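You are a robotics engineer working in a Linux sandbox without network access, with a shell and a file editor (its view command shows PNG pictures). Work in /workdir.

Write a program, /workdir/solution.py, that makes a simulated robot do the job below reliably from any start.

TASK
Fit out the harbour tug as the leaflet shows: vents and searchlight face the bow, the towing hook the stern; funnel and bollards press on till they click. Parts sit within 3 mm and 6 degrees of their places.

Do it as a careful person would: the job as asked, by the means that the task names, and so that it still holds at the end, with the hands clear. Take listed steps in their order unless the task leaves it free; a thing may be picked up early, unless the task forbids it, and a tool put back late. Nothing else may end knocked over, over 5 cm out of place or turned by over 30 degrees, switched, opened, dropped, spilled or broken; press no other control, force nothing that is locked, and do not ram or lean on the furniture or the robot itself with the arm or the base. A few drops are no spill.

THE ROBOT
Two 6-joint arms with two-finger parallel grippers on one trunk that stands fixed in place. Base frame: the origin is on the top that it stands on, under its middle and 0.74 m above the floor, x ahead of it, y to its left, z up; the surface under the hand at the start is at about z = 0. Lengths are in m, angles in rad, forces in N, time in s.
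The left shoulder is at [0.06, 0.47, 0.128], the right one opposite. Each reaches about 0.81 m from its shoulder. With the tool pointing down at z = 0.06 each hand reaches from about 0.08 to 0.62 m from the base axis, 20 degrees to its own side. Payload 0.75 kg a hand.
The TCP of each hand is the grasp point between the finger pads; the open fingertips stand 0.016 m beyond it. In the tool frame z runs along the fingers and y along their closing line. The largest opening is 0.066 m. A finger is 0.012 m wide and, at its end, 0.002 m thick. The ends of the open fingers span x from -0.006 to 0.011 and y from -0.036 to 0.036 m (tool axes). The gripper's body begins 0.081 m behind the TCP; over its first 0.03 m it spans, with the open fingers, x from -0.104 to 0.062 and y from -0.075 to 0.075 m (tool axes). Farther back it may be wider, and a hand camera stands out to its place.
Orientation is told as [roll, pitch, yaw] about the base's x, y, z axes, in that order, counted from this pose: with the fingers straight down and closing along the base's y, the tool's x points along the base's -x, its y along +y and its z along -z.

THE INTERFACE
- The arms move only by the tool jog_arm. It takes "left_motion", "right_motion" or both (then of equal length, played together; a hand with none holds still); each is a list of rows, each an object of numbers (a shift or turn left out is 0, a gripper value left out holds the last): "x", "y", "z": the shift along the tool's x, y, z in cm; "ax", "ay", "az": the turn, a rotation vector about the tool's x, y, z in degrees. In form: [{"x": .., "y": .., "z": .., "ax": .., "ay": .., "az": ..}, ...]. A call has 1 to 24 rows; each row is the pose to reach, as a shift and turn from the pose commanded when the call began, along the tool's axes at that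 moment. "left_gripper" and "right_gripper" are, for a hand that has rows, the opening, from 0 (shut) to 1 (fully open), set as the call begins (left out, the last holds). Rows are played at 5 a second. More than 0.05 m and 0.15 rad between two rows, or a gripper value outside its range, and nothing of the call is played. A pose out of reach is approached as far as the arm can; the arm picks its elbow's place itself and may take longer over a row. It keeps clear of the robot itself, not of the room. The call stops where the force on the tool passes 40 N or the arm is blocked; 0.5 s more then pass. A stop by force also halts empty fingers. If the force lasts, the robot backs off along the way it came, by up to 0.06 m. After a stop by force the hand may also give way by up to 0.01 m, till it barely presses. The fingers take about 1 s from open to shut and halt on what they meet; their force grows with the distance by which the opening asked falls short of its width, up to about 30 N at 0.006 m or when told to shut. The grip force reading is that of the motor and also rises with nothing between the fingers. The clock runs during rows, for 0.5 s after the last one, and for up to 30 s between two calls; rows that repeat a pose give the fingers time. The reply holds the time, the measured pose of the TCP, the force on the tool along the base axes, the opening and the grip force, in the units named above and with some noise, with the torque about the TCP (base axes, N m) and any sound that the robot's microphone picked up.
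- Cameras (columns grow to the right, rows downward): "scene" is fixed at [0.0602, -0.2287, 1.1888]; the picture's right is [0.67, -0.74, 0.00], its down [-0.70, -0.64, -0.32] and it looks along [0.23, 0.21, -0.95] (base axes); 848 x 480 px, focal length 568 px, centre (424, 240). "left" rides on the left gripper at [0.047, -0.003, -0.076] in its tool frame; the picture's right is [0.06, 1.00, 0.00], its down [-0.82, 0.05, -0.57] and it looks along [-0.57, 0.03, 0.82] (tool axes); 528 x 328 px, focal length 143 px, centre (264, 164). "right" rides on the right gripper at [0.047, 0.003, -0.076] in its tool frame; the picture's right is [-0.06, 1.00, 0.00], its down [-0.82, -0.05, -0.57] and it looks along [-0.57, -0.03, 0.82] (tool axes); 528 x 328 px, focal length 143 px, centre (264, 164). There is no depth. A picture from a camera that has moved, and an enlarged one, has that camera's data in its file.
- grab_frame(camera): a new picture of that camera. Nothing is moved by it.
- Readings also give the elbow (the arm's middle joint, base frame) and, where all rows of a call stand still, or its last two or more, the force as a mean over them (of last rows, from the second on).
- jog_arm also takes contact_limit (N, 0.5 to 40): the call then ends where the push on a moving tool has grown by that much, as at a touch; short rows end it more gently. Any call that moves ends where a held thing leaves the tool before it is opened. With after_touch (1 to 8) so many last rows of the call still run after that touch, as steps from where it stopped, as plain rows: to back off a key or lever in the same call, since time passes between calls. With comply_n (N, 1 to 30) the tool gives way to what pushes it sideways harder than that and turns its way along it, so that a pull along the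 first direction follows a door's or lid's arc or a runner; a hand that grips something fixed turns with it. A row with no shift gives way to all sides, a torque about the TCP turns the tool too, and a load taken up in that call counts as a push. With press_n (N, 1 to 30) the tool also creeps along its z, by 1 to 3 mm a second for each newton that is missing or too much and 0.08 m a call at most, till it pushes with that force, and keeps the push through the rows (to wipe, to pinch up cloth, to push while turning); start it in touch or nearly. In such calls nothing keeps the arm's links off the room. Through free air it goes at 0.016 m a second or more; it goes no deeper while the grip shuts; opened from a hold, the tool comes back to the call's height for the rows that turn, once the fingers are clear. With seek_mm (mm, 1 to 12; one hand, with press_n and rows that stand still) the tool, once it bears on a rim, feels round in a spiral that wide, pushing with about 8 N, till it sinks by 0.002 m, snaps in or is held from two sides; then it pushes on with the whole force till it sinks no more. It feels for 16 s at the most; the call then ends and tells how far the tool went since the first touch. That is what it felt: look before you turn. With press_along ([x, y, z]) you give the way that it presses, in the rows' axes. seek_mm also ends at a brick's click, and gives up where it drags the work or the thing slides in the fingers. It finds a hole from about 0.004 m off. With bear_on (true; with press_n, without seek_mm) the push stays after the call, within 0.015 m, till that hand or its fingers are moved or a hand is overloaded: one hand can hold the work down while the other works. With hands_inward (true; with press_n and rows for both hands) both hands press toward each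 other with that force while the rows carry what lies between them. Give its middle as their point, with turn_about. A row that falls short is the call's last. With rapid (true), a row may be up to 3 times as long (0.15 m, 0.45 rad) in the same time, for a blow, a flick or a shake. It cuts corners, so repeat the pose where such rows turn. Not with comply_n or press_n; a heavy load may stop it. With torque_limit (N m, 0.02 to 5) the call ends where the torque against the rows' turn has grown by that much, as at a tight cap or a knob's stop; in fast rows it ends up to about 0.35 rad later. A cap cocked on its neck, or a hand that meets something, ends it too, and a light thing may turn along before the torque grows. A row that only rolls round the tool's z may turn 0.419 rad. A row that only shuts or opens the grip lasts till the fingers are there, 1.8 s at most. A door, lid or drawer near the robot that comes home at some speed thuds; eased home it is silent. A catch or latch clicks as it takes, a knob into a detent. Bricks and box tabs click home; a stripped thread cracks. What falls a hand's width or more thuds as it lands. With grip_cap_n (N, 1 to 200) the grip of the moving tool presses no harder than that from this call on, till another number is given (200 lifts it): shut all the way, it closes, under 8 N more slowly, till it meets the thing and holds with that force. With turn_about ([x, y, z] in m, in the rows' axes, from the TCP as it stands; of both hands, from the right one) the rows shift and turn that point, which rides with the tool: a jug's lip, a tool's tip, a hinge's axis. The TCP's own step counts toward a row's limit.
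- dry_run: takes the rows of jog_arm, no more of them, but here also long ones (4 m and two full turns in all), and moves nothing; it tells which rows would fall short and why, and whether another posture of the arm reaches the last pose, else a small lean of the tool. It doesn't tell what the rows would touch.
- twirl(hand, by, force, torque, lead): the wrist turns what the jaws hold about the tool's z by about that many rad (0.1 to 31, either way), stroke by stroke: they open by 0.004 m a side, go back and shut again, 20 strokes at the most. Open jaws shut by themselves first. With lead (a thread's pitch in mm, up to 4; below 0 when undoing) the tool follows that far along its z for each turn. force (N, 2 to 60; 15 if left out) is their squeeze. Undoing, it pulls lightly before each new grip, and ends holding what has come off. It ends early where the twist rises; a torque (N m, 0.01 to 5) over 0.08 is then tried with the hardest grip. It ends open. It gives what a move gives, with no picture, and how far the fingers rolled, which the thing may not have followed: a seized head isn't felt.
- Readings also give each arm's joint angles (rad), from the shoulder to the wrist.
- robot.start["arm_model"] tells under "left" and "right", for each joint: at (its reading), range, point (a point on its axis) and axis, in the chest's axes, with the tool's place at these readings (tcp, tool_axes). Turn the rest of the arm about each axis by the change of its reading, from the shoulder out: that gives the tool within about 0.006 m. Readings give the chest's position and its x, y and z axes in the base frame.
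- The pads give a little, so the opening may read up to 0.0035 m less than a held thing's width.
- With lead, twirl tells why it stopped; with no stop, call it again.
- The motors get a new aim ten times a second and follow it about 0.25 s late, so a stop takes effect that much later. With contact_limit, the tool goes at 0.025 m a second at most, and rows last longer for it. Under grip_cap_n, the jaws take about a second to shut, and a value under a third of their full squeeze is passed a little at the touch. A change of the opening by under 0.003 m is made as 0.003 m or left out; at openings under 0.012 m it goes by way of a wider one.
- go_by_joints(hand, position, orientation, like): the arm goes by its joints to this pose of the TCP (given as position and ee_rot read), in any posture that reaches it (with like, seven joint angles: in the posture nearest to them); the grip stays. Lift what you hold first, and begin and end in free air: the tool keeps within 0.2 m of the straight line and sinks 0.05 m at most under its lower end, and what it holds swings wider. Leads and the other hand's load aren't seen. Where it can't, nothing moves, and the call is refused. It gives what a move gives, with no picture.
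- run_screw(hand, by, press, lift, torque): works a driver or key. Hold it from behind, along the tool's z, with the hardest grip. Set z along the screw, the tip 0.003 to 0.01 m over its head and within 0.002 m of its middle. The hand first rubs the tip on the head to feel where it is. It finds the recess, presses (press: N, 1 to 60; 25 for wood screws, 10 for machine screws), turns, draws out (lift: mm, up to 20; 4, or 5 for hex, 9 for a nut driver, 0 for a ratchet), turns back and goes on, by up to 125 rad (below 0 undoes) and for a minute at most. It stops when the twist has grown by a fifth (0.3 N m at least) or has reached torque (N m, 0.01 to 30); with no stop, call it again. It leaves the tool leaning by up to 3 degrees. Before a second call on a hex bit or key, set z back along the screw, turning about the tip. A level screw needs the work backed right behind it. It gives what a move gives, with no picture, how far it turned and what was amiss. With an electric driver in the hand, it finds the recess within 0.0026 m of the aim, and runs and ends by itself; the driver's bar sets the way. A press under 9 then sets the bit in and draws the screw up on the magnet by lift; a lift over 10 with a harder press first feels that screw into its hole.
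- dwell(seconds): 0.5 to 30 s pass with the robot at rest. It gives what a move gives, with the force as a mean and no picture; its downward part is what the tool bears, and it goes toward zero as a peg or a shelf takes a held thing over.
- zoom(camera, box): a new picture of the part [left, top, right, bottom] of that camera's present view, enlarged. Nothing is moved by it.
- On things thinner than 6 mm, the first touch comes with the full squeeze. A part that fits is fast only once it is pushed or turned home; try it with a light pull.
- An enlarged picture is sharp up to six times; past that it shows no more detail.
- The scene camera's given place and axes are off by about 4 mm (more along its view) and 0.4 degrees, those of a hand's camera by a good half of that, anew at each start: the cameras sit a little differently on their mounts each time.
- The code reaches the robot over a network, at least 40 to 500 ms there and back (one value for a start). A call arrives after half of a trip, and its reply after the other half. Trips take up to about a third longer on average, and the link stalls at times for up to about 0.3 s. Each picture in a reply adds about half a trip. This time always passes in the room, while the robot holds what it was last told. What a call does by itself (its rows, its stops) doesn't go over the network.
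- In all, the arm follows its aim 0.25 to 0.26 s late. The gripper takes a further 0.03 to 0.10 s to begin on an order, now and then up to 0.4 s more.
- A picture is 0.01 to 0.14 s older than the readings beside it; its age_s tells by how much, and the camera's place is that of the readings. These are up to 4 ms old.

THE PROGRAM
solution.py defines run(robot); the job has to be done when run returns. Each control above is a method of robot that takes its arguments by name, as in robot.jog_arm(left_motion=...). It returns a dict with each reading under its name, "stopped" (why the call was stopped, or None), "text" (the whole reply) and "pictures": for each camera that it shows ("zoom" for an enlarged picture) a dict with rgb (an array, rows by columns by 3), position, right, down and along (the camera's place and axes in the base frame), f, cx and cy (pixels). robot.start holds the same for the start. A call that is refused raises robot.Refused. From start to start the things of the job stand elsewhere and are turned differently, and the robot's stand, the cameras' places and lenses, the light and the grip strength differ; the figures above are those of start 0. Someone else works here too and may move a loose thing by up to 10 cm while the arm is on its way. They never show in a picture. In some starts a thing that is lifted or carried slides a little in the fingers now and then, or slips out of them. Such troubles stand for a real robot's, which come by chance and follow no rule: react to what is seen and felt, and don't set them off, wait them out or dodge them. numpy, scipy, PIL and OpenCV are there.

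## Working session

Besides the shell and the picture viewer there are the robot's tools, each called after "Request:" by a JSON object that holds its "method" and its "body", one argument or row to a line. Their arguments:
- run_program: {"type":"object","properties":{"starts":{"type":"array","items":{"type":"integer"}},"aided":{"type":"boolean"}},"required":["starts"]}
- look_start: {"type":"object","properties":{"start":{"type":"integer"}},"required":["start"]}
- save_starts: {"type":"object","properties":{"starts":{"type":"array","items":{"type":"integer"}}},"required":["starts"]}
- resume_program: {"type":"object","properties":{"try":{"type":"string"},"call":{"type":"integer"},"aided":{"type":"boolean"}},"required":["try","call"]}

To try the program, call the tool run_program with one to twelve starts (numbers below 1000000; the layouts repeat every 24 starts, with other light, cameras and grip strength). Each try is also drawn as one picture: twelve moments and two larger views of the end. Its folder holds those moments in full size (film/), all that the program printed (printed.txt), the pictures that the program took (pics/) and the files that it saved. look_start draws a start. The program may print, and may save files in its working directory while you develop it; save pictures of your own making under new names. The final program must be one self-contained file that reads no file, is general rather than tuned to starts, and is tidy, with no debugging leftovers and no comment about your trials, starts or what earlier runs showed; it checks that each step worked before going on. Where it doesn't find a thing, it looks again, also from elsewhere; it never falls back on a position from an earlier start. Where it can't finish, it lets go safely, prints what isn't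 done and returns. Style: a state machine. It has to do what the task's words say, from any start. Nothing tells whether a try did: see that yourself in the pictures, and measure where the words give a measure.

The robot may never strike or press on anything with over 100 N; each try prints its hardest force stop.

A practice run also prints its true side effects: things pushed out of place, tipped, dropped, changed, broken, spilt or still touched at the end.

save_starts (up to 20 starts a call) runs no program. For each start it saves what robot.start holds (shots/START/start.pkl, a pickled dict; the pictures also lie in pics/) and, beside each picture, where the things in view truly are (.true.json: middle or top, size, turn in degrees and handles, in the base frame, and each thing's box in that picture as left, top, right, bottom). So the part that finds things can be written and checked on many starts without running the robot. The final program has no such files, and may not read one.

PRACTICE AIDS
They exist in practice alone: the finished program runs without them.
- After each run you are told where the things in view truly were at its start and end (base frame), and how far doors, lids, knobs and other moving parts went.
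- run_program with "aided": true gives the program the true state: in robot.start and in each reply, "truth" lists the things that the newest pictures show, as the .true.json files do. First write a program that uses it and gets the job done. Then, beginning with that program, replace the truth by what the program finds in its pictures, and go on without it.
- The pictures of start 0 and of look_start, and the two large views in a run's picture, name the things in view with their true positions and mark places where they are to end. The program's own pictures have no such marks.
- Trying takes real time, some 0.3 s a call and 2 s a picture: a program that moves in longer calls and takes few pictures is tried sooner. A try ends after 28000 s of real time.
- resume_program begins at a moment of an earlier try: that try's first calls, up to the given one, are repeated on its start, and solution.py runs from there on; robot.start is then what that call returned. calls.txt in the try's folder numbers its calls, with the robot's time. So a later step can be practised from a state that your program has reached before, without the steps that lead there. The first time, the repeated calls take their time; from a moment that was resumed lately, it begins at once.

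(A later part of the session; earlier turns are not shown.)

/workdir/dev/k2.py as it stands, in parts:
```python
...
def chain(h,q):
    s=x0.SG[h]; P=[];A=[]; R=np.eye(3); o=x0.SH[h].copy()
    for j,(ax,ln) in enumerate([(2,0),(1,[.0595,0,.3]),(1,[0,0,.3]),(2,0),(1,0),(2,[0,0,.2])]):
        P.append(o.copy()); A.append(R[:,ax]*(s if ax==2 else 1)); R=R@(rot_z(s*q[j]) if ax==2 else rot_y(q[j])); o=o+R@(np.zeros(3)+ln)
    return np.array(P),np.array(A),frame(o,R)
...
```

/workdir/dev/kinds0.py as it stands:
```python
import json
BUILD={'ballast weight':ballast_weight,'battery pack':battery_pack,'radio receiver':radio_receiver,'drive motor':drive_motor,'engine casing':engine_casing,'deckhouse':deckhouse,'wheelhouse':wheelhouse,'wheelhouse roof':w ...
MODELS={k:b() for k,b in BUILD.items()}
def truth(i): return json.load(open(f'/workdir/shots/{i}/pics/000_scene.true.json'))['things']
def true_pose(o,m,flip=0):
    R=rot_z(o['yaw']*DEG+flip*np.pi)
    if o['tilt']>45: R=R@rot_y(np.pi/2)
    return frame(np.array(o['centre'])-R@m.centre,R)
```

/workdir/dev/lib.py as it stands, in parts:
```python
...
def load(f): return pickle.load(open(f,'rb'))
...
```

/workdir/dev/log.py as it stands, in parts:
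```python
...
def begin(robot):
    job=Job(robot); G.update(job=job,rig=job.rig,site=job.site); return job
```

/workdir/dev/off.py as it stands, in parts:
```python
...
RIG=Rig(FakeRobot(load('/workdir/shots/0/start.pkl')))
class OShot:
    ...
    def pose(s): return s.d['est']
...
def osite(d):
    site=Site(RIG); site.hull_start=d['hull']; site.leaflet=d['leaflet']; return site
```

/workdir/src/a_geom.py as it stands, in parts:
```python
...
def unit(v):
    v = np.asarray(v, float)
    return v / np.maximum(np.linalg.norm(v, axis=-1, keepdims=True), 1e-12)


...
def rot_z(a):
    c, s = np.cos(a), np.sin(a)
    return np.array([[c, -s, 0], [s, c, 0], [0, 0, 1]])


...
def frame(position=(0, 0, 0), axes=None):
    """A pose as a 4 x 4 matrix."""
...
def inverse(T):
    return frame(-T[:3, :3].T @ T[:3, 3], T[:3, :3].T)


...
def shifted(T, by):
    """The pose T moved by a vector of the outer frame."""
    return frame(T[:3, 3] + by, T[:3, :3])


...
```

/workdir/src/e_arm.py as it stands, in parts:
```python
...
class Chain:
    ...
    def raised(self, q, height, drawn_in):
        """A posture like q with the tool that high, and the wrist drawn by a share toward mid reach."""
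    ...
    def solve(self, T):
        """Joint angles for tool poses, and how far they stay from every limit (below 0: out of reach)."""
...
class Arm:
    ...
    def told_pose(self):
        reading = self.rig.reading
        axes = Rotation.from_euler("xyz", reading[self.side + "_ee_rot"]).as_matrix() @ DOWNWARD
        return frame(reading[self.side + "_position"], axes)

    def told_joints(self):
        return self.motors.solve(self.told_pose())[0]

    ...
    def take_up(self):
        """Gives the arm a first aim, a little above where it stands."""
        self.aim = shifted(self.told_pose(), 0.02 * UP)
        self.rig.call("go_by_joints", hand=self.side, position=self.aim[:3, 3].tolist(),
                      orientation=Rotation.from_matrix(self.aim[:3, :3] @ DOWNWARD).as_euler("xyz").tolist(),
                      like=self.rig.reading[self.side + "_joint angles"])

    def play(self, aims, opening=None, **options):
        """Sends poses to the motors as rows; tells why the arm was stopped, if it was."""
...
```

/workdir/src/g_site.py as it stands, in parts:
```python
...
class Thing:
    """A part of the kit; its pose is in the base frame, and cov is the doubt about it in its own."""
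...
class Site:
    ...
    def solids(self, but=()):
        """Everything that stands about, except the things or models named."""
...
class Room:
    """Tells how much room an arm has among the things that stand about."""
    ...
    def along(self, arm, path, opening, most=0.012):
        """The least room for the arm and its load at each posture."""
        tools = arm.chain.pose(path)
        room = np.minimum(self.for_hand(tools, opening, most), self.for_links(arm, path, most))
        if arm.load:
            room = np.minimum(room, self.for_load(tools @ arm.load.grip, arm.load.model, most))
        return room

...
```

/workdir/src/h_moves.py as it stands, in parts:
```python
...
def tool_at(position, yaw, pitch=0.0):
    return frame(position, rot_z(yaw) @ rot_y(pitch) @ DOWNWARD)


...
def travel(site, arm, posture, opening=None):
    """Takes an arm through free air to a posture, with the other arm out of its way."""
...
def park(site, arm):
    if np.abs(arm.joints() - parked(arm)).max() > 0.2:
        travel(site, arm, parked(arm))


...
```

```bash
cd /workdir && cat src/k_job.py dev/log.py dev/rE.py dev/mk.sh dev/lib.py dev/off.py
```

```text
# ---------------------------------------------------------------- handling a part

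PAD = frame([PAD_MIDDLE * MM, 0, 12 * MM])


def in_tool(grip, shift, turn):
    """The covariance of a held part's pose from deviations (mm, degrees) along and about the axes at the pads."""
    carry = adjoint(inverse(grip) @ PAD)
    return carry @ spread(shift, turn) @ carry.T


def go(arm, target, pace=0.02, **options):
    stopped = arm.slide(target, pace, **options)
    if stopped:
        raise Trouble(stopped)


def ease_to(arm, target, within, tries=4):
    """Takes the tool straight to a pose, and corrects what it misses by along the base's axes."""
    for _ in range(tries):
        go(arm, target, 0.012)
        if (np.abs(arm.pose()[:3, 3] - target[:3, 3]) < np.array(within) * MM).all():
            break


def go_above(site, access, shift, opening=None):
    travel(site, access.arm, access.arm.chain.solve(shifted(access.tool, shift))[0], opening)


def grasp(arm, access, thing, width):
    """Closes the fingers on a part; tells whether they hold it."""
    arm.set_fingers(access.opening)
    go(arm, shifted(access.tool, 0.012 * unit(access.empty)))
    ease_to(arm, access.tool, (1.5, 1.5, 1.2), 3)
    planned, reached = inverse(access.tool) @ thing.pose, arm.pose()
    arm.set_fingers(0.0)
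    missed = to_twist(inverse(access.tool @ PAD) @ reached @ PAD) * [1, 0, 1, 0, 1, 0]
    thing.grip = PAD @ inverse(from_twist(missed)) @ inverse(PAD) @ planned
    return abs(arm.opening() - width + 0.001) < 0.004


def study_grip(site, arm):
    """Finds in a picture how the part sits in the fingers; gives the fit, or None if it can't be made out."""
    thing = arm.load
    shot = site.rig.shoot(arm.side, apply(arm.pose() @ thing.grip, thing.model.box), 0.012)
    search, T = Search(site, shot, [thing]), shot.tool() @ thing.grip
    near, far = (search.judge(thing.kind, locate(thing.model, search.view, T, in_tool(thing.grip, *doubt), 3.0, 3000))
                 for doubt in (((0.7, 0.4, 0.7), (1.0, 1.5, 1.0)), ((3.0, 0.6, 3.0), (2.0, 9.0, 2.0))))
    fit = far if far.score > 1.12 * near.score + 3 else near
    if fit.support < 0.4:
        return None
    thing.grip = inverse(shot.tool()) @ fit.pose
    return fit


def study_seat(site, arm, slot):
    """Where a picture shows a slot to be."""
    shot = site.rig.zoom(arm.side, np.array([264, 110]), 0.67)
    hull = site.learn_from_hull(shot)
    if slot.bearer:
        bearer = slot.bearer.thing
        shot = site.rig.shoot(arm.side, bearer.corners(), 0.008)
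        fit = Search(site, shot, [bearer]).confirm(bearer.kind, bearer.pose, bearer.cov)
        if fit.support > 0.5:
            bearer.pose = fit.pose
    elif hull is not None:
        return hull @ slot.place
    return site.place_of(slot)


def bear_down(arm, target, force, pace=0.01, **options):
    """Lowers the tool toward a pose and pushes down with a force; tells how far above the pose it stays."""
    path = arm.straight(arm.pose(), target)
    if path is None:
        raise Trouble("the way leaves the arm's reach")
    arm.follow(np.r_[path, path[-1:]], pace, push=-force * UP, **options)
    return arm.pose()[2, 3] - target[2, 3]


def insert(arm, seat, entry):
    """Lowers the held part into its seat, trying a little to the sides where it meets a rim; tells if it sank."""
    tool = seat @ inverse(arm.load.grip)
    offsets = [0 * UP] * 2 + [radius * MM * rot_z(turn)[:, 0] for radius, count in ((1.6, 5), (3.0, 7))
                              for turn in np.arange(count) * 4 * np.pi / count]
    for offset in offsets:
        aimed = shifted(tool, offset)
        ease_to(arm, shifted(aimed, (entry + 2.5 * MM) * UP), (0.7, 0.7, 1.5), 3)
        left = bear_down(arm, shifted(aimed, 0.3 * entry * UP), 3.0) + 0.3 * entry
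        if left < entry - 2.2 * MM:
            here = arm.pose()
            return bear_down(arm, frame([*here[:2, 3], tool[2, 3]], here[:3, :3]), 6.0)
    return None


class Job:
    """The state machine: each state does one step, checks it, and gives the next state."""

    def __init__(self, robot):
        self.rig = Rig(robot)
        self.site = Site(self.rig)
        self.arms = list(self.rig.arms.values())
        self.slot = self.thing = self.move = self.leave = None

    def wake(self):
        for arm in self.arms:
            arm.take_up()
        for arm in self.arms:
            park(self.site, arm)
        return self.find_hull

    def find_hull(self):
        site = self.site
        shot = self.rig.shoot("scene")
        if not site.find_hull(shot):
            raise Trouble("the hull is not to be seen")
        site.find_leaflet(shot)
        site.learn_from_hull(self.rig.shoot("scene", apply(site.hull(), HULL.box), 0.03))
        for arm in self.arms:
            calibrate(site, arm)
            park(site, arm)
        site.find_leaflet(shot)
        return self.survey

    def survey(self):
        site = self.site
        for arm in self.arms:
            park(site, arm)
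        site.unseen = table_points(site)
        scan(site, "scene")
        return self.inspect

    def inspect(self):
        site = self.site
        unsure = [thing for thing in site.loose() if not thing.sure and len(thing.eyes) < 3]
        if unsure:
            thing = min(unsure, key=lambda thing: min(np.linalg.norm(thing.middle() - arm.pose()[:3, 3]) for arm in self.arms))
            arm = look_at(site, apply(thing.pose, thing.model.points[::5]), 0.19 + 0.05 * bool(site.missing()), [thing], thing.eyes)
            thing.eyes.append(self.rig.eye(arm.side if arm else "scene")[:3, 3])
        elif site.missing() and len(site.unseen):
            near = np.linalg.norm(site.unseen[:, None] - site.unseen, axis=2) < 0.07
            best = np.argmax(near.sum(1) / (0.3 + np.linalg.norm(site.unseen - site.hull()[:3, 3], axis=1)) ** 4)
            arm = look_at(site, site.unseen[near[best]], 0.25)
            site.unseen = site.unseen[np.linalg.norm(site.unseen - site.unseen[best], axis=1) > 0.03]
        else:
            return self.choose
        if arm:
            scan(site, arm.side)
        return self.inspect

    def choose(self):
        site = self.site
        step = min((slot.step for slot in site.slots if not slot.thing), default=None)
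        if step is None:
            return None
        best = (np.inf,)
        for slot in [slot for slot in site.slots if slot.step == step and not slot.thing]:
            for thing in site.loose(slot.kind):
                if best[0] > 3.0:
                    move, cost = plan(site, thing, slot)
                    best = min(best, (cost, slot, thing, move), key=lambda entry: entry[0])
        if best[0] == np.inf:
            raise Trouble("no part of this step can be got at")
        _, self.slot, self.thing, self.move = best
        return self.approach

    def approach(self):
        site, thing, move = self.site, self.thing, self.move
        go_above(site, move.take, move.take.empty, FULL_OPENING)
        grip = inverse(move.take.tool) @ thing.pose
        shot = self.rig.shoot(move.arm.side, thing.corners(), 0.03)
        take_stock(site, shot)
        if thing.seen is not shot:
            fit = Search(site, shot, [thing]).confirm(thing.kind, thing.pose, thing.cov)
            if thing not in site.things or not likely(fit):
                thing.sure = False
                return self.survey if site.missing() else self.inspect
            thing.pose = fit.pose
        take = Stance(Room(site.solids([thing])), thing.kind, thing.pose).best_access(
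            move.arm, (thing.pose @ inverse(grip))[None], move.width)
        if not take:
            return self.choose
        shift, turn = gap(shifted(take.tool, take.empty), shifted(move.take.tool, move.take.empty))
        move.take = take
        return self.approach if shift > 0.012 or turn > 0.12 else self.pick

    def pick(self):
        thing, arm, take = self.thing, self.move.arm, self.move.take
        go(arm, shifted(take.tool, take.empty))
        if not grasp(arm, take, thing, self.move.width):
            arm.set_fingers(take.opening)
            go(arm, shifted(take.tool, take.empty))
            thing.sure, thing.eyes = False, []
            return self.inspect
        thing.holder, arm.load = arm, thing
        for shift in take.loaded:
            go(arm, shifted(take.tool, shift))
        return self.carry

    def carry(self):
        site, thing, arm, target = self.site, self.thing, self.move.arm, self.move.target
        self.leave = target.best_access(arm, target.pose @ thing.kind.equals @ inverse(thing.grip), self.move.width)
        if not self.leave:
            raise Trouble("the part can't be left with this grip")
        self.turn = inverse(target.pose) @ self.leave.tool @ thing.grip
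        go_above(site, self.leave, self.leave.loaded[-1])
        return self.fit if target.seated else self.set_down

    def set_down(self):
        thing, arm = self.thing, self.move.arm
        study_grip(self.site, arm)
        tool = self.move.target.pose @ self.turn @ inverse(thing.grip)
        go(arm, shifted(tool, 0.008 * UP))
        bear_down(arm, tool, 1.0, 0.006)
        self.let_go()
        return self.choose

    def fit(self):
        site, thing, arm = self.site, self.thing, self.move.arm
        study_grip(site, arm)
        seat = study_seat(site, arm, self.slot) @ self.turn
        left = insert(arm, seat, thing.kind.entry)
        if left is None:
            raise Trouble("the part finds no seat")
        if thing.kind.clicks:
            here = arm.pose()
            bear_down(arm, shifted(here, -left * UP), 28.0)
            arm.slide(arm.pose())
        thing.slot, self.slot.thing = self.slot, thing
        self.let_go()
        thing.pose, thing.cov = seat, level_doubt(seat, 0.4, 0.3, 0.3, 0.7)
        return self.verify

    def let_go(self):
        thing, arm = self.thing, self.move.arm
        thing.pose, thing.holder, arm.load = arm.pose() @ thing.grip, None, None
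        arm.set_fingers(self.leave.opening)
        go(arm, shifted(arm.pose(), self.leave.empty))

    def verify(self):
        site, thing, arm = self.site, self.thing, self.move.arm
        arm.set_fingers(FULL_OPENING)
        shot = self.rig.shoot(arm.side, thing.corners(), 0.012)
        fit = Search(site, shot, [thing]).confirm(thing.kind, thing.pose, level_doubt(thing.pose, 0.6, 2.5, 2, 3))
        return self.choose


def run(robot):
    state = Job(robot).wake
    while state:
        state = state()


# ---- development logging
import pickle,os,time,traceback
np.set_printoptions(precision=1,suppress=True,linewidth=200)
LOGF=open('log.txt','w'); T0=time.time(); G={}; MOVES=[]
def log(*a): print(f"{G['rig'].reading['time'] if 'rig' in G else 0:6.1f}",*a,file=LOGF,flush=True)
def tw(A,B): return to_twist(inverse(A)@B)*np.r_[[1e3]*3,[1/DEG]*3]
def btw(A,B): return np.r_[(B[:3,3]-A[:3,3])*1e3,Rotation.from_matrix(B[:3,:3]@A[:3,:3].T).as_rotvec()/DEG]
def wrapf(name,after,holder=None):
    f=getattr(holder,name) if holder else globals()[name]
    def g(*a,**k):
        r=f(*a,**k); after(r,*a,**k); return r
    setattr(holder,name,g) if holder else globals().__setitem__(name,g)
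def _shot(r,s,rig,camera,picture):
    G['n']=n=G.get('n',0)+1; s.n=n; site=G['site']
    if not KEEP(G.get('state','')): return
    os.makedirs('d',exist_ok=True); d=dict(picture); d['rgb']=cv2.imencode('.jpg',picture['rgb'],[cv2.IMWRITE_JPEG_QUALITY,97])[1]
    d.update(cam=camera,est=s.pose(),tool=s.tool() if s.arm else None,opening=s.opening if s.arm else None,hull=site.hull() if site.hull_start is not None else None,leaflet=site.leaflet,
      arms=[(a.side,p) for a,p in s.postures.items()],doubt0=s.reach(np.eye(4))@rig.errors.cov@s.reach(np.eye(4)).T,state=G.get('state'),
      things=[(t.kind.name,t.pose,t.cov,site.slots.index(t.slot) if t.slot else None,t.grip if t.holder else None,t is G['job'].thing) for t in site.things])
    pickle.dump(d,open(f"d/{n:03d}_{G.get('state')}.pkl",'wb'))
KEEP=lambda state:True
wrapf('__init__',_shot,Shot)
def _call(r,s,control,**k):
    t=r.get('text','')
    if r.get('stopped'): log('   STOP',control,r['stopped'])
    if r.get('sound') or any(w in t for w in ('click','thud','crack')): log('   SOUND',r.get('sound'),[l for l in t.split('\n') if any(w in l for w in ('click','thud','crack','sound'))])
    if control=='jog_arm' and 'keys' not in G: G['keys']=1; log(list(r))
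wrapf('call',_call,Rig)
_follow=Arm.follow
def follow(s,path,pace=.04,push=None,*a,**k):
    q0,a0=s.told_joints(),s.motors.solve(s.aim)[0]; r=_follow(s,path,pace,push,*a,**k); P=np.atleast_2d(path)
    MOVES.append(dict(side=s.side,t=s.rig.reading['time'],q0=q0,a0=a0,path=P-s.rig.errors.of_joints(s,P),q=s.told_joints(),aim=s.motors.solve(s.aim)[0],push=push,pace=pace,stopped=r,state=G.get('state'),load=bool(s.load),force=s.rig.reading[s.side+'_force']))
    if G.get('state') in VERBOSE: log('      move',f"{np.linalg.norm(s.chain.pose(P[-1])[:3,3]-s.motors.pose(q0)[:3,3])*0:.0f}"[:0],btw(s.chain.pose(P[-1]),s.pose()),'push' if push is not None else '',s.rig.reading[s.side+'_force'] if push is not None else '')
    return r
Arm.follow=follow; VERBOSE=('pick','fit','set_down','press')
def fs(f): return 'None' if f is None else f'sup{f.support:.2f} n{f.count} tint{f.tinted:.2f} sh{f.shown:.2f} s{f.score:.0f}'
def _confirm(f,s,kind,T,cov):
    if G.get('state') in ('verify','fit','approach') and (kind is G['job'].thing.kind or G['state']=='fit'): log(f'   #{s.shot.n} confirm',kind.name,fs(f),btw(T,f.pose))
wrapf('confirm',_confirm,Search)
_sg=study_grip
def study_grip(site,arm):
    g=arm.load.grip; f=_sg(site,arm); log(f"   #{G['n']} grip",fs(f),tw(PAD,arm.load.grip@inverse(g)@PAD),'w',round(arm.opening()*1e3,1)); return f
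_lh=Site.learn_from_hull
def lh(s,shot):
    A=inverse(shot.pose())@s.hull(); r=_lh(s,shot)
    if r is None: log(f'   #{shot.n} hull not fitted')
    elif shot.arm:
        p=frame(shot.tool()[:3,3]); log(f'   #{shot.n} hull surprise',btw(p,r@inverse(shot.pose()@A)@p),'rest',btw(p,r@inverse(s.hull())@p))
    return r
Site.learn_from_hull=lh
wrapf('grasp',lambda r,arm,access,thing,width:log('   grasp',r,f'w {arm.opening()*1e3:.1f} of {width*1e3:.1f}',arm.rig.reading[arm.side+'_finger_force']))
wrapf('bear_down',lambda r,arm,target,force,*a,**k:log(f'   bear {force} left {r*1e3:.1f}'))
wrapf('add',lambda r,s,t:log(f"   #{G['n']} found",t.kind.name,(t.middle()*1e3).round(),f'sh{t.shown:.2f}',t.sure),Site)
def acc(m,a): return f"{np.arccos(-a.tool[2,2])/DEG:.0f}d o{(a.opening-m.width)*1000:.0f} c{a.cost:.1f}{' side' if len(a.loaded)>1 else ''}" if a else '-'
def step(job,state):
    G['state']=state.__name__; m=job.move
    log(state.__name__,*([job.thing.kind.name,m.arm.side,f"w{m.width*1e3:.0f} [{acc(m,m.take)}|{acc(m,m.leave)}]",'seat' if m.target and m.target.seated else 'stage',(job.thing.middle()*1e3).round()] if state.__name__=='approach' else []))
    return state()
def finish(job):
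    pickle.dump(MOVES,open('moves.pkl','wb')); print('fitted',sum(bool(s.thing) for s in job.site.slots),'time',job.rig.reading['time'],'real',round(time.time()-T0),'cpu',round(time.process_time()))
def begin(robot):
    job=Job(robot); G.update(job=job,rig=job.rig,site=job.site); return job
def run(robot):
    job=begin(robot); state=job.wake; n=0
    try:
        while state and n<220: state=step(job,state); n+=1
    except Exception: log(traceback.format_exc()); print(traceback.format_exc()[-300:])
    finish(job)
#!/bin/bash
# usage: mk.sh script.py  -> solution.py = src + script
cd /workdir; cat src/[a-y]_*.py "$@" > solution.py
import glob,pickle,os,sys
exec(''.join(open(f).read() for f in sorted(glob.glob('/workdir/src/[a-y]_*.py'))))
np.set_printoptions(precision=4,suppress=True,linewidth=170)
sys.path.insert(0,'/workdir/dev')
from sheet import sheet
def load(f): return pickle.load(open(f,'rb'))
def overlay(view,items,S=2,step=4,crop=None):
    im=cv2.resize(view.rgb[...,::-1],None,fx=S,fy=S,interpolation=cv2.INTER_CUBIC).copy(); ats=[]
    for k,(m,T) in enumerate(items):
        tr=view.outline(m,T,step); ats.append(tr.at)
        for a,w in zip(tr.at,tr.weight):
            p=(a+.5)*S-.5
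            cv2.circle(im,(int(p[0]*16),int(p[1]*16)),10,[(0,255,0),(255,0,255),(255,255,0)][k%3] if w>=1 else (255,128,0),-1,cv2.LINE_AA,4)
    if crop and len(ats[0]):
        c=((ats[0].min(0)+ats[0].max(0))/2*S).astype(int); im=cv2.getRectSubPix(im,crop,(float(c[0]),float(c[1])))
    return im
# offline stand-ins for Site / Shot from saved pictures
from refit import *
import time
SLOTS=kit_slots(); KINDS=list(dict.fromkeys(s.kind for s in SLOTS)); KIND={k.name:k for k in KINDS}
KIND['tug searchlight']=KIND['searchlight']; KIND['deck bollard']=KIND['bollard']
class FakeRobot:
    def __init__(s,st): s.start=st
RIG=Rig(FakeRobot(load('/workdir/shots/0/start.pkl')))
class OShot:
    def __init__(s,f):
        s.d=d=load(f) if isinstance(f,str) else f; s.name=f; s.camera=d['cam']; s.view=View(d); s.arm=RIG.arms.get(s.camera); s.opening=d['opening']
        s.postures={RIG.arms[h]:p for h,p in d['arms']}
    def tool(s): return s.d['tool']
    def pose(s): return s.d['est']
    def doubt(s,T): A=adjoint(inverse(T)); return A@s.d['doubt0']@A.T+Shot.wobble(s,T)
def osite(d):
    site=Site(RIG); site.hull_start=d['hull']; site.leaflet=d['leaflet']; return site
```

View /workdir/start0/pics/000_scene.png

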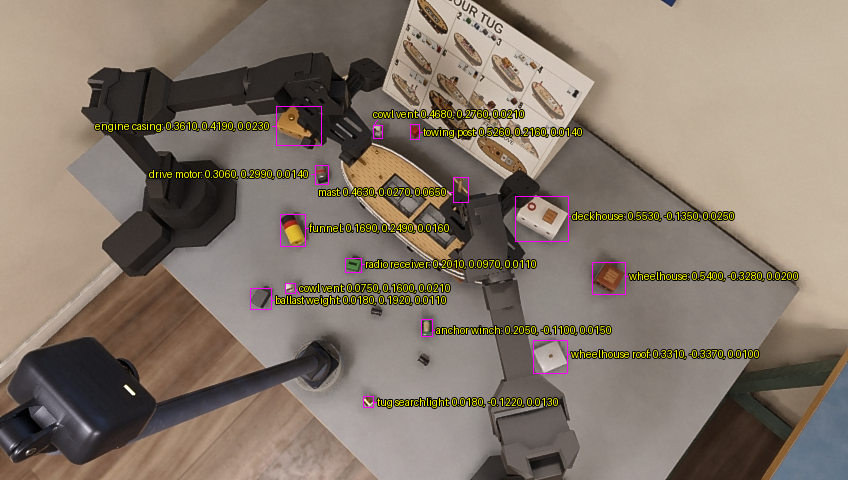

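```bash
cd /workdir && cat runs/014_start8/log.txt | head -190; ls runs/014_start8 runs/014_start0; tail -5 runs/014_start0/log.txt
```

```text
   0.0 wake
   5.3 ['stopped', 'text', 'time', 'left_position', 'left_ee_rot', 'left_force', 'left_wrist_torque', 'left_grip_width', 'left_finger_force', 'left_joint angles', 'left_elbow', 'right_position', 'right_ee_rot', 'right_force', 'right_wrist_torque', 'right_grip_width', 'right_finger_force', 'right_joint angles', 'right_elbow', "left joints allow a turn about the tool's z of", 'chest position', 'chest axes', 'pictures']
   7.1 find_hull
  11.8    #4 hull surprise [-6.  -0.5  0.7 -3.4  1.3 -1. ] rest [ 0.  -0.5 -0.2 -0.  -0.1  0. ]
  16.1    #5 hull surprise [-2.  -1.1 -0.9 -0.7 -0.2 -0.2] rest [-0.  -0.2 -0.2 -0.1  0.   0. ]
  19.4    #6 hull surprise [ 0.4  0.4 -0.4 -0.1 -0.4  0.1] rest [ 0.2 -0.  -0.2 -0.  -0.1  0. ]
  23.9    #7 hull surprise [ 0.5 -0.1 -0.2 -0.  -0.2  0. ] rest [ 0.1 -0.1 -0.1 -0.  -0.   0. ]
  30.3    #9 hull surprise [ 2.4 -5.3  1.  -0.8 -0.3  0.1] rest [-0.  -0.  -0.1 -0.   0.  -0. ]
  34.6    #10 hull surprise [ 0.7  0.6  0.5  0.1  0.2 -0.3] rest [ 0.   0.   0.1  0.  -0.  -0.1]
  37.9    #11 hull surprise [ 0.3 -0.3 -0.1  0.  -0.1 -0. ] rest [ 0.1 -0.  -0.1 -0.  -0.   0. ]
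  42.5    #12 hull surprise [ 0.7  0.6 -0.2  0.1 -0.1  0.1] rest [ 0.2  0.3 -0.2  0.  -0.1  0. ]
  45.9 survey
  45.9    #14 found engine casing [389. 365.  22.] sh1.00 False
  45.9    #14 found lifeboat [475. 303.  13.] sh1.00 False
  45.9    #15 found deckhouse [486. -59.  25.] sh0.62 False
  45.9    #15 found drive motor [512.  42.  14.] sh1.00 False
  45.9    #15 found cowl vent [472. 162.  21.] sh1.00 False
  45.9    #17 found wheelhouse [ 413. -361.   19.] sh1.00 False
  45.9    #17 found mast [ 451. -220.   65.] sh0.76 False
  45.9    #17 found wheelhouse roof [ 318. -333.    9.] sh0.65 False
  45.9    #18 found funnel [249. 168.  16.] sh1.00 False
  45.9    #18 found radio receiver [235.  -0.  11.] sh0.60 False
  45.9    #18 found cowl vent [218. 295.  21.] sh1.00 False
  45.9    #19 found wheelhouse roof [ 318. -333.    9.] sh1.00 False
  45.9    #20 found anchor winch [ 142. -264.   14.] sh1.00 False
  45.9    #20 found searchlight [ 207. -192.   13.] sh1.00 False
  45.9    #20 found bollard [ 122. -207.    7.] sh1.00 False
  45.9    #21 found battery pack [256. -80.  13.] sh1.00 False
  45.9    #21 found radio receiver [234.   1.  10.] sh1.00 False
  45.9    #21 found searchlight [ 207. -192.   13.] sh1.00 False
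  45.9    #21 found bollard [192.   9.   7.] sh1.00 False
  45.9    #22 found mast [ 451. -220.   66.] sh1.00 False
  45.9    #23 found bollard [ 122. -207.    7.] sh1.00 False
  45.9    #23 found ballast weight [ 74. -77.  11.] sh1.00 False
  45.9    #23 found bollard [164. -91.   7.] sh1.00 False
  45.9    #24 found towing post [140. 148.  14.] sh1.00 False
  45.9    #25 found lifeboat [475. 303.  13.] sh1.00 False
  45.9    #25 found drive motor [512.  42.  14.] sh1.00 False
  45.9    #25 found cowl vent [472. 162.  21.] sh1.00 False
  45.9    #26 found searchlight [ 207. -192.   13.] sh1.00 False
  45.9    #26 found bollard [ 122. -207.    7.] sh1.00 False
  45.9    #26 found bollard [164. -91.   7.] sh1.00 False
  45.9    #26 found bollard [192.   9.   7.] sh1.00 False
  45.9 inspect
 117.9    #31 found engine casing [387. 364.  24.] sh1.00 True
 117.9    #33 found cowl vent [472. 161.  22.] sh1.00 True
 117.9    #34 found deckhouse [486. -61.  27.] sh0.89 True
 117.9    #34 found drive motor [512.  40.  15.] sh1.00 True
 117.9    #34 found bollard [459.  37.   7.] sh1.00 True
 117.9    #36 found cowl vent [216. 293.  21.] sh0.95 True
 117.9 inspect
 129.3    #40 found lifeboat [474. 303.  14.] sh1.00 True
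 129.3 inspect
 133.8    #42 found funnel [250. 169.  16.] sh1.00 True
 133.8    #43 found towing post [142. 149.  15.] sh0.91 True
 133.8 inspect
 137.7    #45 found radio receiver [236.   3.  10.] sh1.00 True
 137.7    #46 found bollard [165. -90.   8.] sh1.00 True
 137.7    #47 found bollard [192.  10.   8.] sh1.00 True
 137.7 inspect
 142.2    #49 found battery pack [257. -80.  14.] sh1.00 True
 142.2 inspect
 153.1    #51 found anchor winch [ 142. -265.   14.] sh1.00 True
 153.1    #52 found searchlight [ 208. -193.   12.] sh1.00 True
 153.1    #53 found bollard [ 121. -206.    8.] sh1.00 False
 153.1 inspect
 158.1    #55 found bollard [ 123. -208.    8.] sh1.00 True
 158.1 inspect
 161.0    #57 found ballast weight [ 74. -78.  12.] sh1.00 True
 161.0 inspect
 165.2    #59 found wheelhouse [ 413. -361.   18.] sh1.00 True
 165.2    #60 found wheelhouse roof [ 318. -333.    9.] sh1.00 True
 165.2 inspect
 171.0    #62 found mast [ 451. -219.   66.] sh1.00 True
 171.0 inspect
 171.0 choose
 171.0 approach drive motor left w21 [15d o14 c1.2|15d o14 c0.3] seat [512.  40.  15.]
 182.6    #63 confirm drive motor sup0.77 n202 tint0.54 sh1.00 s98 [ 0.1  1.6 -0.7  0.   0.2  0.1]
 182.6 pick
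 183.7       move  [ 1.9 -1.3 -7.1  0.2  0.6  0.3]  
 186.8       move  [ 2.6 -1.1  2.5 -0.1  0.   0. ]  
 188.0       move  [ 1.4  0.4 -7.9  0.4  0.5 -0.1]  
 189.1       move  [ -0.4   1.3 -10.1   0.8   0.4  -0. ]  
 190.0       move  [-2.7  1.9 -8.7  0.8  0.6  0. ]  
 192.1    grasp True w 21.0 of 21.0 29.9
 193.1       move  [ 0.   0.3 -6.9  0.6  0.4 -0.3]  
 193.1 carry
 197.1 fit
 197.1    #64 grip sup0.85 n299 tint0.31 sh1.00 s104 [ 0.8 -0.2  0.3  0.4  0.6  0.6] w 21.0
 197.1    #65 hull surprise [ 1.2 -1.4  0.3 -0.1 -0.1 -0.1] rest [ 0.3 -0.4 -0.2 -0.1 -0.1 -0.1]
 198.7       move  [-0.7  0.5 -2.4  0.2  0.2  0.2]  
 199.6       move  [-0.3  0.6 -1.2  0.1  0.3 -0.1]  
 201.1       move  [-0.7  0.2 -1.4  0.1  0.  -0.2] push [7.1, -11.4, 15.5]
 201.1    bear 3.0 left -1.4
 202.3       move  [-0.1  0.1 -0.2  0.1 -0.1 -0.1] push [3.0, -4.7, 11.3]
 202.3    bear 6.0 left -0.2
 205.2       move  [ 0.8  2.  -7.1  0.6  0.6 -0.2]  
 205.2 verify
 207.2    #66 confirm drive motor sup0.89 n329 tint0.20 sh1.00 s101 [-0.1  0.2  0.8 -0.2 -0.4 -0.1]
 207.2 choose
 207.2 approach ballast weight left w26 [0d o14 c0.0|0d o14 c0.0] seat [ 74. -78.  12.]
 210.4    #67 confirm ballast weight sup0.86 n144 tint0.97 sh1.00 s105 [-1.2  1.  -2.4  0.6  0.  -0.4]
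 210.4 pick
 211.6       move  [ 0.8  0.4 -3.8  0.5 -0.3  0. ]  
 214.9       move  [-1.3  1.  -3.7  0.2  0.1 -0.1]  
 215.9       move  [-1.4  0.1 -3.3  0.4  0.1 -0. ]  
 216.9       move  [-0.1  1.  -2.9  0.4 -0.2 -0.2]  
 217.8       move  [-0.7  0.2  0.3 -0.2 -0.  -0.1]  
 220.1    grasp True w 25.5 of 26.0 30.5
 221.1       move  [-0.3  2.4 -7.8  0.6 -0.1  0.3]  
 221.1 carry
 224.0 fit
 224.0    #68 grip sup0.78 n194 tint0.35 sh1.00 s59 [ 0.4 -0.3  0.2 -0.6 -1.5  0.3] w 25.5
 224.0    #69 hull surprise [-0.3  0.1 -0.6  0.  -0.1  0.1] rest [-0.1  0.1 -0.3  0.  -0.   0.1]
 226.0       move  [ 0.4  1.7 -3.5  0.6  0.1  0.2]  
 227.2       move  [-0.2  1.6 -3.   0.4  0.4 -0.1]  
 228.1       move  [ 0.5  1.2 -2.8  0.3  0.1 -0.1]  
 229.3       move  [-0.6  0.  -1.5 -0.1 -0.1  0. ] push [12.5, -17.0, 6.8]
 229.3    bear 3.0 left -1.5
 230.6       move  [-0.1  0.  -0.4 -0.1  0.  -0. ] push [2.9, -5.2, 9.0]
 230.6    bear 6.0 left -0.4
 233.8       move  [-0.7  0.8 -3.8  0.5  0.3 -0. ]  
 233.8 verify
 235.9    #70 confirm ballast weight sup0.93 n193 tint0.74 sh1.00 s100 [-0.2 -0.3 -2.1  1.4 -0.3 -0. ]
 235.9 choose
 235.9 approach battery pack right w19 [15d o14 c0.6|15d o14 c0.3] seat [257. -80.  14.]
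 244.0    #71 confirm battery pack sup0.87 n156 tint0.90 sh1.00 s139 [-0.1 -0.6 -0.5  0.1 -0.2 -0. ]
 244.0 pick
 245.2       move  [-0.7 -1.2 -5.5 -0.2  0.3  0. ]  
 248.2       move  [ 1.7  0.9  2.   0.6 -0.5 -0.1]  
 249.3       move  [ 1.5  1.9  2.5  0.7 -0.3 -0. ]  
 250.1       move  [ 1.2  1.1  1.3  0.3 -0.2 -0. ]  
 251.0       move  [-0.4 -2.2 -2.  -0.3  0.2 -0.2]  
 252.8    grasp True w 17.9 of 19.0 29.7
 253.8       move  [ 0.4 -0.1 -2.1  0.2  0.1 -0.2]  
 253.8 carry
 256.9 fit
 256.9    #72 grip sup0.76 n200 tint0.74 sh1.00 s89 [-0.6 -0.1 -0.1  0.4  0.1 -0.3] w 17.9
 256.9    #73 hull surprise [-0.9 -0.3  0.6 -0.   0.2  0. ] rest [-0.3 -0.2  0.2 -0.   0.1  0. ]
 258.7       move  [-0.1  1.   0.7  0.3 -0.2 -0. ]  
 259.5       move  [ 1.1 -0.3  2.3  0.1 -0.1  0.1]  
 260.3       move  [ 0.1 -0.4  0.7 -0.1 -0.1  0.1]  
 261.4       move  [ 0.6  0.6 -0.7  0.3  0.  -0.2] push [-3.6, -5.2, 5.5]
 261.4    bear 3.0 left -0.7
 262.6       move  [ 0.1  0.1  0.5  0.  -0.1 -0.1] push [-1.8, -1.2, 10.3]
 262.6    bear 6.0 left 0.5
 266.6       move  [ 1.   0.4 -0.1  0.   0.  -0. ]  
 266.6 verify
 269.0    #74 confirm battery pack sup0.80 n237 tint0.73 sh1.00 s111 [ 0.6 -1.   1.5 -1.  -0.7 -0.1]
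 269.0 choose
 269.0 approach radio receiver right w22 [0d o14 c0.4|0d o14 c0.0] seat [236.   3.  10.]
 271.4    #75 confirm radio receiver sup0.85 n163 tint0.87 sh1.00 s126 [ 0.  -1.7  1.4  0.1 -0.1  0.5]
 271.4 pick
 272.9       move  [-0.1  0.7 -0.6 -0.  -0.  -0.3]  
 276.1       move  [ 0.8 -1.1  0.8  0.1 -0.3  0.3]  
 277.2       move  [-0.2  0.   1.   0.4  0.   0. ]  
 279.1    grasp True w 21.0 of 22.0 30.0
 280.3       move  [ 1.4 -0.6 -1.  -0.1 -0.2  0.1]  
 280.3 carry
 288.2 fit
 288.2    #76 grip sup0.77 n205 tint0.56 sh1.00 s69 [-0.3 -0.2 -1.4 -0.2 -0.4  0.3] w 21.0
 288.2    #77 hull surprise [ 0.3  0.4  1.5  0.1 -0.1 -0. ] rest [ 0.1  0.1  0.7  0.1 -0.  -0. ]
 289.8       move  [-0.7  0.1  0.   0.1 -0.2 -0. ]  
 290.6       move  [-0.   1.3 -0.2 -0.1 -0.1 -0. ]  
 291.4       move  [-0.9  0.7 -1.2  0.1  0.1  0.2]  
 292.6       move  [-0.8 -0.5 -2.9 -0.1 -0.1 -0.1] push [4.4, 6.4, 11.8]
 292.6    bear 3.0 left -2.9
 294.1       move  [ 0.1 -0.3 -0.4 -0.1 -0.   0. ] push [-1.5, -2.8, -0.9]
 294.1    bear 6.0 left -0.4
 298.0       move  [ 0.3 -0.   1.2  0.1  0.  -0.1]  
 298.0 verify
 300.5    #78 confirm radio receiver sup0.85 n257 tint0.89 sh1.00 s128 [-0.7 -0.1 -0.4  1.1  0.   0.2]
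 300.5 choose
 300.5 approach engine casing left w58 [0d o8 c0.0|0d o8 c0.0] seat [387. 364.  24.]
 307.7    #79 confirm engine casing sup0.83 n310 tint0.82 sh1.00 s468 [ 2.5  0.6 -0.   0.   0.2  0.2]
 307.7 pick
 308.9       move  [-1.7 -0.2 -1.5  0.1  0.4  0.1]  
 311.1       move  [-1.7  0.1  0.6  0.   0.2 -0.1]  
 312.2       move  [-0.8 -0.  -0.5  0.1 -0.   0.2]  
 314.6    grasp True w 56.8 of 58.0 30.3
 315.7       move  [-2.9 -0.1 -2.6  0.1  0.4  0.2]  
 315.7 carry
 319.0 fit
 319.0    #80 grip sup0.69 n392 tint0.67 sh1.00 s347 [-0.2 -0.2  0.7  0.3 -0.2  0.3] w 56.8
 319.0    #81 hull surprise [-0.2 -0.3  1.3 -0.1  0.  -0.1] rest [-0.1 -0.3  1.  -0.1  0.  -0. ]
 321.0       move  [ 1.8  0.4 -2.9  0.1 -0.1 -0. ]  
 322.0       move  [-0.4  1.2 -0.9  0.2  0.4  0. ]  
 322.9       move  [ 0.8  1.1  0.9 -0.2 -0.2  0. ]  
 324.3       move  [-0.7  1.1 -5.3  0.2  0.2 -0.2] push [5.1, -4.9, 8.2]
 324.3    bear 3.0 left -5.3
runs/014_start0:
calls.txt
d
film
film.png
log.txt
pics
printed.txt
solution.py

runs/014_start8:
calls.txt
d
film
film.png
log.txt
moves.pkl
pics
printed.txt
solution.py
  46.5    #20 found drive motor [307. 296.  14.] sh1.00 False
  46.5    #21 found lifeboat [526. 415.  13.] sh1.00 False
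  46.5    #22 found ballast weight [ 20. 190.  10.] sh1.00 False
  46.5    #22 found cowl vent [ 77. 157.  21.] sh1.00 False
  46.5    #23 found battery pack [ 331. -246.   13.] sh1.00 False
```

```bash
cd /workdir && tail -32 runs/014_start8/log.txt; head -20 runs/014_start8/calls.txt | cut -c1-200; cat dev/m1.py dev/m2.py dev/m3.py dev/j1.py
```

```text
 328.6       move  [-1.6  2.6 -3.1  0.5  0.4 -0.1]  
 328.6 verify
 329.9    #82 confirm engine casing sup0.77 n375 tint0.83 sh1.00 s396 [-0.9  1.2 -0.8  0.   0.1  0. ]
 329.9 choose
 329.9 approach deckhouse right w58 [15d o8 c3.4 side|15d o8 c0.3] seat [486. -61.  27.]
 340.8    #83 confirm deckhouse sup0.87 n415 tint0.73 sh1.00 s609 [ 0.7  0.4 -3.1  0.2 -0.1  0.1]
 340.8 pick
 342.1       move  [ 2.6  1.7  1.7  0.5 -0.2 -0. ]  
 344.7       move  [ 1.4 -0.2  1.1  0.1 -0.2 -0.3]  
 345.8       move  [ 0.6  0.9  2.1  0.3 -0.2 -0.1]  
 346.6       move  [-0.2  0.8  1.7  0.3 -0.   0. ]  
 347.5       move  [ 0.6  0.2  1.6 -0.  -0.2  0. ]  
 349.9    grasp True w 56.8 of 58.0 30.0
 351.0       move  [-0.1 -0.3 -2.5 -0.1  0.3 -0. ]  
 352.2       move  [ 0.2  0.8  1.2  0.1 -0.  -0.1]  
 352.2 carry
 352.2 Traceback (most recent call last):
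  File "solution.py", line 2267, in run
    while state and n<220: state=step(job,state); n+=1
                                 ~~~~^^^^^^^^^^^
  File "solution.py", line 2259, in step
    return state()
  File "solution.py", line 2154, in carry
    go_above(site, self.leave, self.leave.loaded[-1])
    ~~~~~~~~^^^^^^^^^^^^^^^^^^^^^^^^^^^^^^^^^^^^^^^^^
  File "solution.py", line 1976, in go_above
    travel(site, access.arm, access.arm.chain.solve(shifted(access.tool, shift))[0], opening)
    ~~~~~~^^^^^^^^^^^^^^^^^^^^^^^^^^^^^^^^^^^^^^^^^^^^^^^^^^^^^^^^^^^^^^^^^^^^^^^^^^^^^^^^^^^
  File "solution.py", line 1447, in travel
    raise Trouble("there is no free way")
<run_path>.Trouble: there is no free way

1 1.1 s go_by_joints
2 2.0 s go_by_joints
3 5.3 s jog_arm
4 7.1 s jog_arm
5 7.2 s grab_frame
6 8.6 s zoom
7 8.8 s zoom
8 11.8 s jog_arm
9 11.9 s zoom
10 16.1 s jog_arm
11 16.3 s zoom
12 19.4 s jog_arm
13 19.5 s zoom
14 23.9 s jog_arm
15 24.0 s zoom
16 27.0 s jog_arm
17 27.1 s zoom
18 30.3 s jog_arm
19 30.4 s zoom
20 34.6 s jog_arm
from off import *
M=load(sys.argv[1]+'/moves.pkl')
W,H=420,300; rows=[]
for side in SIDES:
    ch=RIG.arms[side].chain; ims=[]
    for j in (0,1,2,4):
        im=np.full((H,W,3),255,np.uint8)
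        D=[m for m in M if m['side']==side and m['push'] is None and not m['stopped']]
        w=np.array([ch.weight(m['q'])[j] for m in D]) if j else np.array([m['q'][0] for m in D]); lead=np.array([(m['aim']-m['q'])[j] for m in D])*1e3
        for m,a,l in zip(D,w,lead):
            P=np.r_[[m['q0']],m['path']]; d=(m['q']-m['q0'])[j] if len(P)<6 else (P[-1]-P[-3])[j]
            col=(0,0,255) if d>.002 else (255,0,0) if d<-.002 else (0,160,0)
            cv2.circle(im,(int(20+380*(a-w.min())/np.ptp(w)),int(100-l*4)),2+(len(P)>=6),col,-1 if len(P)<6 else 1)
        for l in range(-40,21,10): cv2.line(im,(0,100-l*4),(W,100-l*4),(200,200,200)); cv2.putText(im,str(l),(0,100-l*4),0,.4,(0,0,0))
        cv2.putText(im,f'{side} J{j+1} {w.min():.1f}..{w.max():.1f}',(120,290),0,.5,(0,0,0)); rows.append(im)
sheet(rows,'t1.png',4)
from off import *
np.set_printoptions(precision=0,suppress=True,linewidth=200)
M=load(sys.argv[1]+'/moves.pkl')
for m in M:
    if float(sys.argv[2])<m['t']<float(sys.argv[3]):
        ch=RIG.arms[m['side']].chain; s=[0,1,2,4]
        print(f"{m['t']:.1f} {m['side'][0]} n{len(m['path']):2d} w{ch.weight(m['q'])[1]:.1f} q3 {m['q'][2]:.2f} daim",(m['aim']-m['a0'])[s]*1e3,'dq',(m['q']-m['q0'])[s]*1e3,'want',(m['path'][-1]-m['q0'])[s]*1e3,'lead',(m['aim']-m['q'])[s]*1e3,'push' if m['push'] is not None else '')
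from off import *
np.set_printoptions(precision=1,suppress=True,linewidth=200)
M=load(sys.argv[1]+'/moves.pkl')
for m in M:
    if float(sys.argv[2])<m['t']<float(sys.argv[3]):
        ch=RIG.arms[m['side']].chain; s=[0,1,2]; J=ch.jacobian(m['q']); tau=-J[:3].T@m['force']; lead=m['aim']-m['q']
        real=tau/JOINT_STIFFNESS+USUAL_LEAD[:,1]*ch.weight(m['q']); real[3:]=lead[3:]
        print(f"{m['t']:.1f} dq",((m['q']-m['q0'])[s]*1e3).round(),'lead',(lead[s]*1e3).round(),'tau',tau[s],'real',(real[s]*1e3).round(),'wrist bias',(ch.links(m['q']+real)[0][3]-ch.links(m['aim'])[0][3])*1e3,'push' if m['push'] is not None else '')
from off import *
def scene(i):
    st=load(f'shots/{i}/start.pkl'); rig=Rig(FakeRobot(st)); site=Site(rig); sh=Shot(rig,'scene',st['pictures']['scene'])
    if not site.find_hull(sh): return None
    site.find_leaflet(sh); K={s.kind.name:s.kind for s in site.slots}; K['tug searchlight']=K['searchlight']; K['deck bollard']=K['bollard']
    site.things=[Thing(K[o['name']],true_pose(o,K[o['name']].model),None) for o in truth(i) if o['name'] in K]
    for t in site.things: t.pose[2,3]-=apply(t.pose,t.model.box)[:,2].min()
    return site
def tell(m):
    f=lambda a:f"{np.arccos(-a.tool[2,2])/DEG:.0f}d o{(a.opening-m.width)*1000:.0f} c{a.cost:.1f}{' side' if len(a.loaded)>1 else ''}"
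    return f"{m.arm.side[0]} w{m.width*1000:.0f} [{f(m.take)}|{f(m.leave)}]"
if __name__=='__main__':
  for i in map(int,sys.argv[1:]):
    site=scene(i)
    if not site: continue
    out=[]; t0=time.time()
    for slot in site.slots:
        th=site.loose(slot.kind)
        if not th:
            slot.thing=Thing(slot.kind,site.place_of(slot),None); slot.thing.slot=slot; site.things.append(slot.thing); continue
        th=th[0]; s=slot.kind.name.split()[-1]+': '; t=time.time()
        for k in range(3):
            m,c=plan(site,th,slot)
            if not m: s+='NONE '+str(th.middle().round(2)); break
            s+=tell(m)+' '; th.pose=m.target.pose
            if m.target.seated: break
        th.pose=site.place_of(slot); th.slot=slot; slot.thing=th
        if not m or m.cost>4.5 or c>9 or "side" in s: out.append(s+f'{time.time()-t:.1f}s')
    print(i,f'{time.time()-t0:.0f}s','\n   '.join(out))
```

```bash
cd /workdir && cat dev/refit.py dev/sheet.py && cat > dev/q1.py <<'E'
from off import *
d=load('runs/014_start8/d/083_approach.pkl'); site=osite(d); M=load('runs/014_start8/moves.pkl')
K={s.kind.name:s.kind for s in site.slots}
for n,T,c,sl,g,cur in d['things']:
    t=Thing(K[n],T,c); site.things.append(t)
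    if cur: th=t
arm=RIG.arms['right']
q=M[-1]['q']+(arm.chain.solve(d['tool'])[0]-M[-9]['q'])
qg=M[-3]['q']+(arm.chain.solve(d['tool'])[0]-M[-9]['q'])
th.grip=inverse(arm.chain.pose(qg))@th.pose; th.holder=arm; arm.load=th
room=Room(site.solids())
print(q,arm.chain.pose(q)[:3,3],arm.chain.solve(arm.chain.pose(q))[1])
for h in (0.13,0.17,0.21,.25):
  for di in (0,.7):
    r=arm.chain.raised(q,h,di); P=np.linspace(q,r,8)
    print(h,di,arm.chain.pose(r)[:3,3],(room.along(arm,P,.058,.02)*1e3).round())
E
python3 dev/q1.py
```

```text
from lib import *
from bundle import bundle, show
import inspect
exec(open('dev/kinds0.py').read())
def dview(f,extra=()):
    d=load(f); B=HULL.placed(d['hull'])+standing_things()+list(extra)
    if d['leaflet'] is not None: B+=LEAFLET.placed(d['leaflet'])
    if d['tool'] is not None: B+=[(s,d['tool']) for s in finger_solids(d['opening'])]
    v=View(d,d['est'],B); v.d=d; v.name=f; return v
def flat(T,xy,z,tilt,yaw):
    A=adjoint(frame((0,0,0),T[:3,:3].T)); return A@spread([xy,xy,z],[tilt,tilt,yaw])@A.T
def params(name): return {k:float(v.default) for k,v in inspect.signature(BUILD[name]).parameters.items()}
def gather(name):
    m=MODELS[name]; obs=[]
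    for f in sorted(glob.glob('runs/012_*/d/p*.pkl')):
        o=load(f)['thing']
        if o['name']!=name: continue
        st=int(f.split('start')[1].split('/')[0]); v=dview(f,[x for t in truth(st) if t['name'] in MODELS and np.linalg.norm(np.subtract(t['centre'],o['centre']))>.005 for x in MODELS[t['name']].placed(true_pose(t,MODELS[t['name']]))])
        Ts=[true_pose(o,m,k) for k in (np.arange(0,2,1/6) if name=='deck bollard' else (0,.5,1,1.5) if o['tilt']>45 else (0,))]
        fits=[(locate(m,v,T,flat(T,3,.7,.3,8 if name=='deck bollard' else 1.5),3,1500),T) for T in Ts]
        r,T=max(fits,key=lambda x:x[0].support)
        if r.support>.3 and r.count>40: obs.append(dict(views=[v],T=r.pose,prior=T,cov=flat(T,3,.7,.3,8 if name=='deck bollard' else 1.5),min=.3))
    return obs
if __name__=='__main__':
    ims=[]
    for name in BUILD:
        if sys.argv[1:] and not any(a in name for a in sys.argv[1:]): continue
        p=params(name); b=lambda q:BUILD[name](**q); obs=gather(name)
        for reach in (7,4,3): p,sd=bundle(b,p,list(p),obs,2,reach,verbose=False,psig={k:1. for k in p})
        print(name,len(obs),np.round(np.percentile([o['sup'] for o in obs],[10,50]),2),', '.join(f'{k}={v:.1f}' for k,v in p.items()))
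        obs.sort(key=lambda o:-o['views'][0].pose[2,2]); m=b(p)
        ims+=[overlay(o['views'][0],[(m,o['T'])],1,5,(300,300)) for o in obs[:int(os.environ.get('N',2))]]
    sheet(ims,'t1.png',6 if len(ims)<25 else 8,None if len(ims)<25 else 240)
import sys,glob,cv2,numpy as np,os
def sheet(files,out,cols=4,w=None,crop=None):
    ims=[]
    for f in files:
        im=cv2.imread(f) if isinstance(f,str) else f
        if crop: im=im[crop[1]:crop[3],crop[0]:crop[2]]
        if w: im=cv2.resize(im,(w,int(im.shape[0]*w/im.shape[1])),interpolation=cv2.INTER_AREA if w<im.shape[1] else cv2.INTER_CUBIC)
        im=im.copy()
        if isinstance(f,str): cv2.putText(im,os.path.basename(f)[:-4],(3,12),0,0.42,(0,255,255),1)
        ims.append(im)
    H=max(i.shape[0] for i in ims);W=max(i.shape[1] for i in ims)
    M=np.zeros((H*((len(ims)+cols-1)//cols),W*cols,3),np.uint8)
    for k,i in enumerate(ims): M[k//cols*H:k//cols*H+i.shape[0],k%cols*W:k%cols*W+i.shape[1]]=i
    cv2.imwrite(out,M)
if __name__=='__main__':
    sheet(sys.argv[4:],sys.argv[1],int(sys.argv[2]),int(sys.argv[3]) or None)
[ 1.7268  2.2593 -0.2364 -0.3306  0.7131 -5.0871] [ 0.0171  0.0756 -0.417 ] -0.709559571127107
0.13 0 [-0.0005  0.0691 -0.102 ] [-442. -410. -370. -324. -273. -222. -172. -127.]
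0.13 0.7 [ 0.0189 -0.0857 -0.1152] [-442. -416. -377. -331. -279. -227. -177. -135.]
0.17 0 [-0.0005  0.0691 -0.102 ] [-442. -410. -370. -324. -273. -222. -172. -127.]
0.17 0.7 [ 0.0189 -0.0857 -0.1152] [-442. -416. -377. -331. -279. -227. -177. -135.]
0.21 0 [-0.0005  0.0691 -0.102 ] [-442. -410. -370. -324. -273. -222. -172. -127.]
0.21 0.7 [ 0.0189 -0.0857 -0.1152] [-442. -416. -377. -331. -279. -227. -177. -135.]
0.25 0 [-0.0005  0.0691 -0.102 ] [-442. -410. -370. -324. -273. -222. -172. -127.]
0.25 0.7 [ 0.0189 -0.0857 -0.1152] [-442. -416. -377. -331. -279. -227. -177. -135.]
```

```bash
cd /workdir && cat > dev/rF.py <<'E'
def run(robot):
    job=begin(robot); G['state']='id'; rig=job.rig; arm=rig.arms['right']; R=[]
    for a in job.arms: a.take_up()
    park(job.site,rig.arms['left'])
    def rec(tag): R.append(dict(tag=tag,t=rig.reading['time'],q=arm.told_joints(),aim=arm.aim.copy(),pose=arm.told_pose(),f=rig.reading['right_force'],text=rig.reading['text']))
    home=tool_at([.30,-.12,.30],0.3); d=unit([-.5,-.5,-.7])
    def reset():
        travel(job.site,arm,arm.chain.solve(shifted(home,-.02*d))[0]); arm.play([shifted(arm.aim,.01*d),shifted(arm.aim,.025*d)]); rec('reset')
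    def steps(tag,n,size,rows=1,**o):
        reset()
        for k in range(n): arm.play([shifted(arm.aim,size*d*(j+1)/rows) for j in range(rows)],**o); rec(tag)
    steps('still',8,0)
    steps('0.05mm',25,.00005)
    steps('0.3mm',40,.0003)
    steps('1mm',40,.001)
    steps('3mm',30,.003)
    steps('3mm x3rows',30,.003,3)
    steps('3mm limit',25,.003,1,contact_limit=30)
    reset()
    for k in range(25): arm.play([arm.aim@frame(axes=rot_z(.01))]); rec('roll')
    for rep in range(3):
        reset()
        for k in range(4): arm.play([arm.aim],press_n=3); rec('press'); 
    pickle.dump(R,open('id.pkl','wb'))
    for r in R[-4:-2]: print(r['text'][:700])
E
dev/mk.sh dev/log.py dev/rF.py
```

```text
(no output)
```

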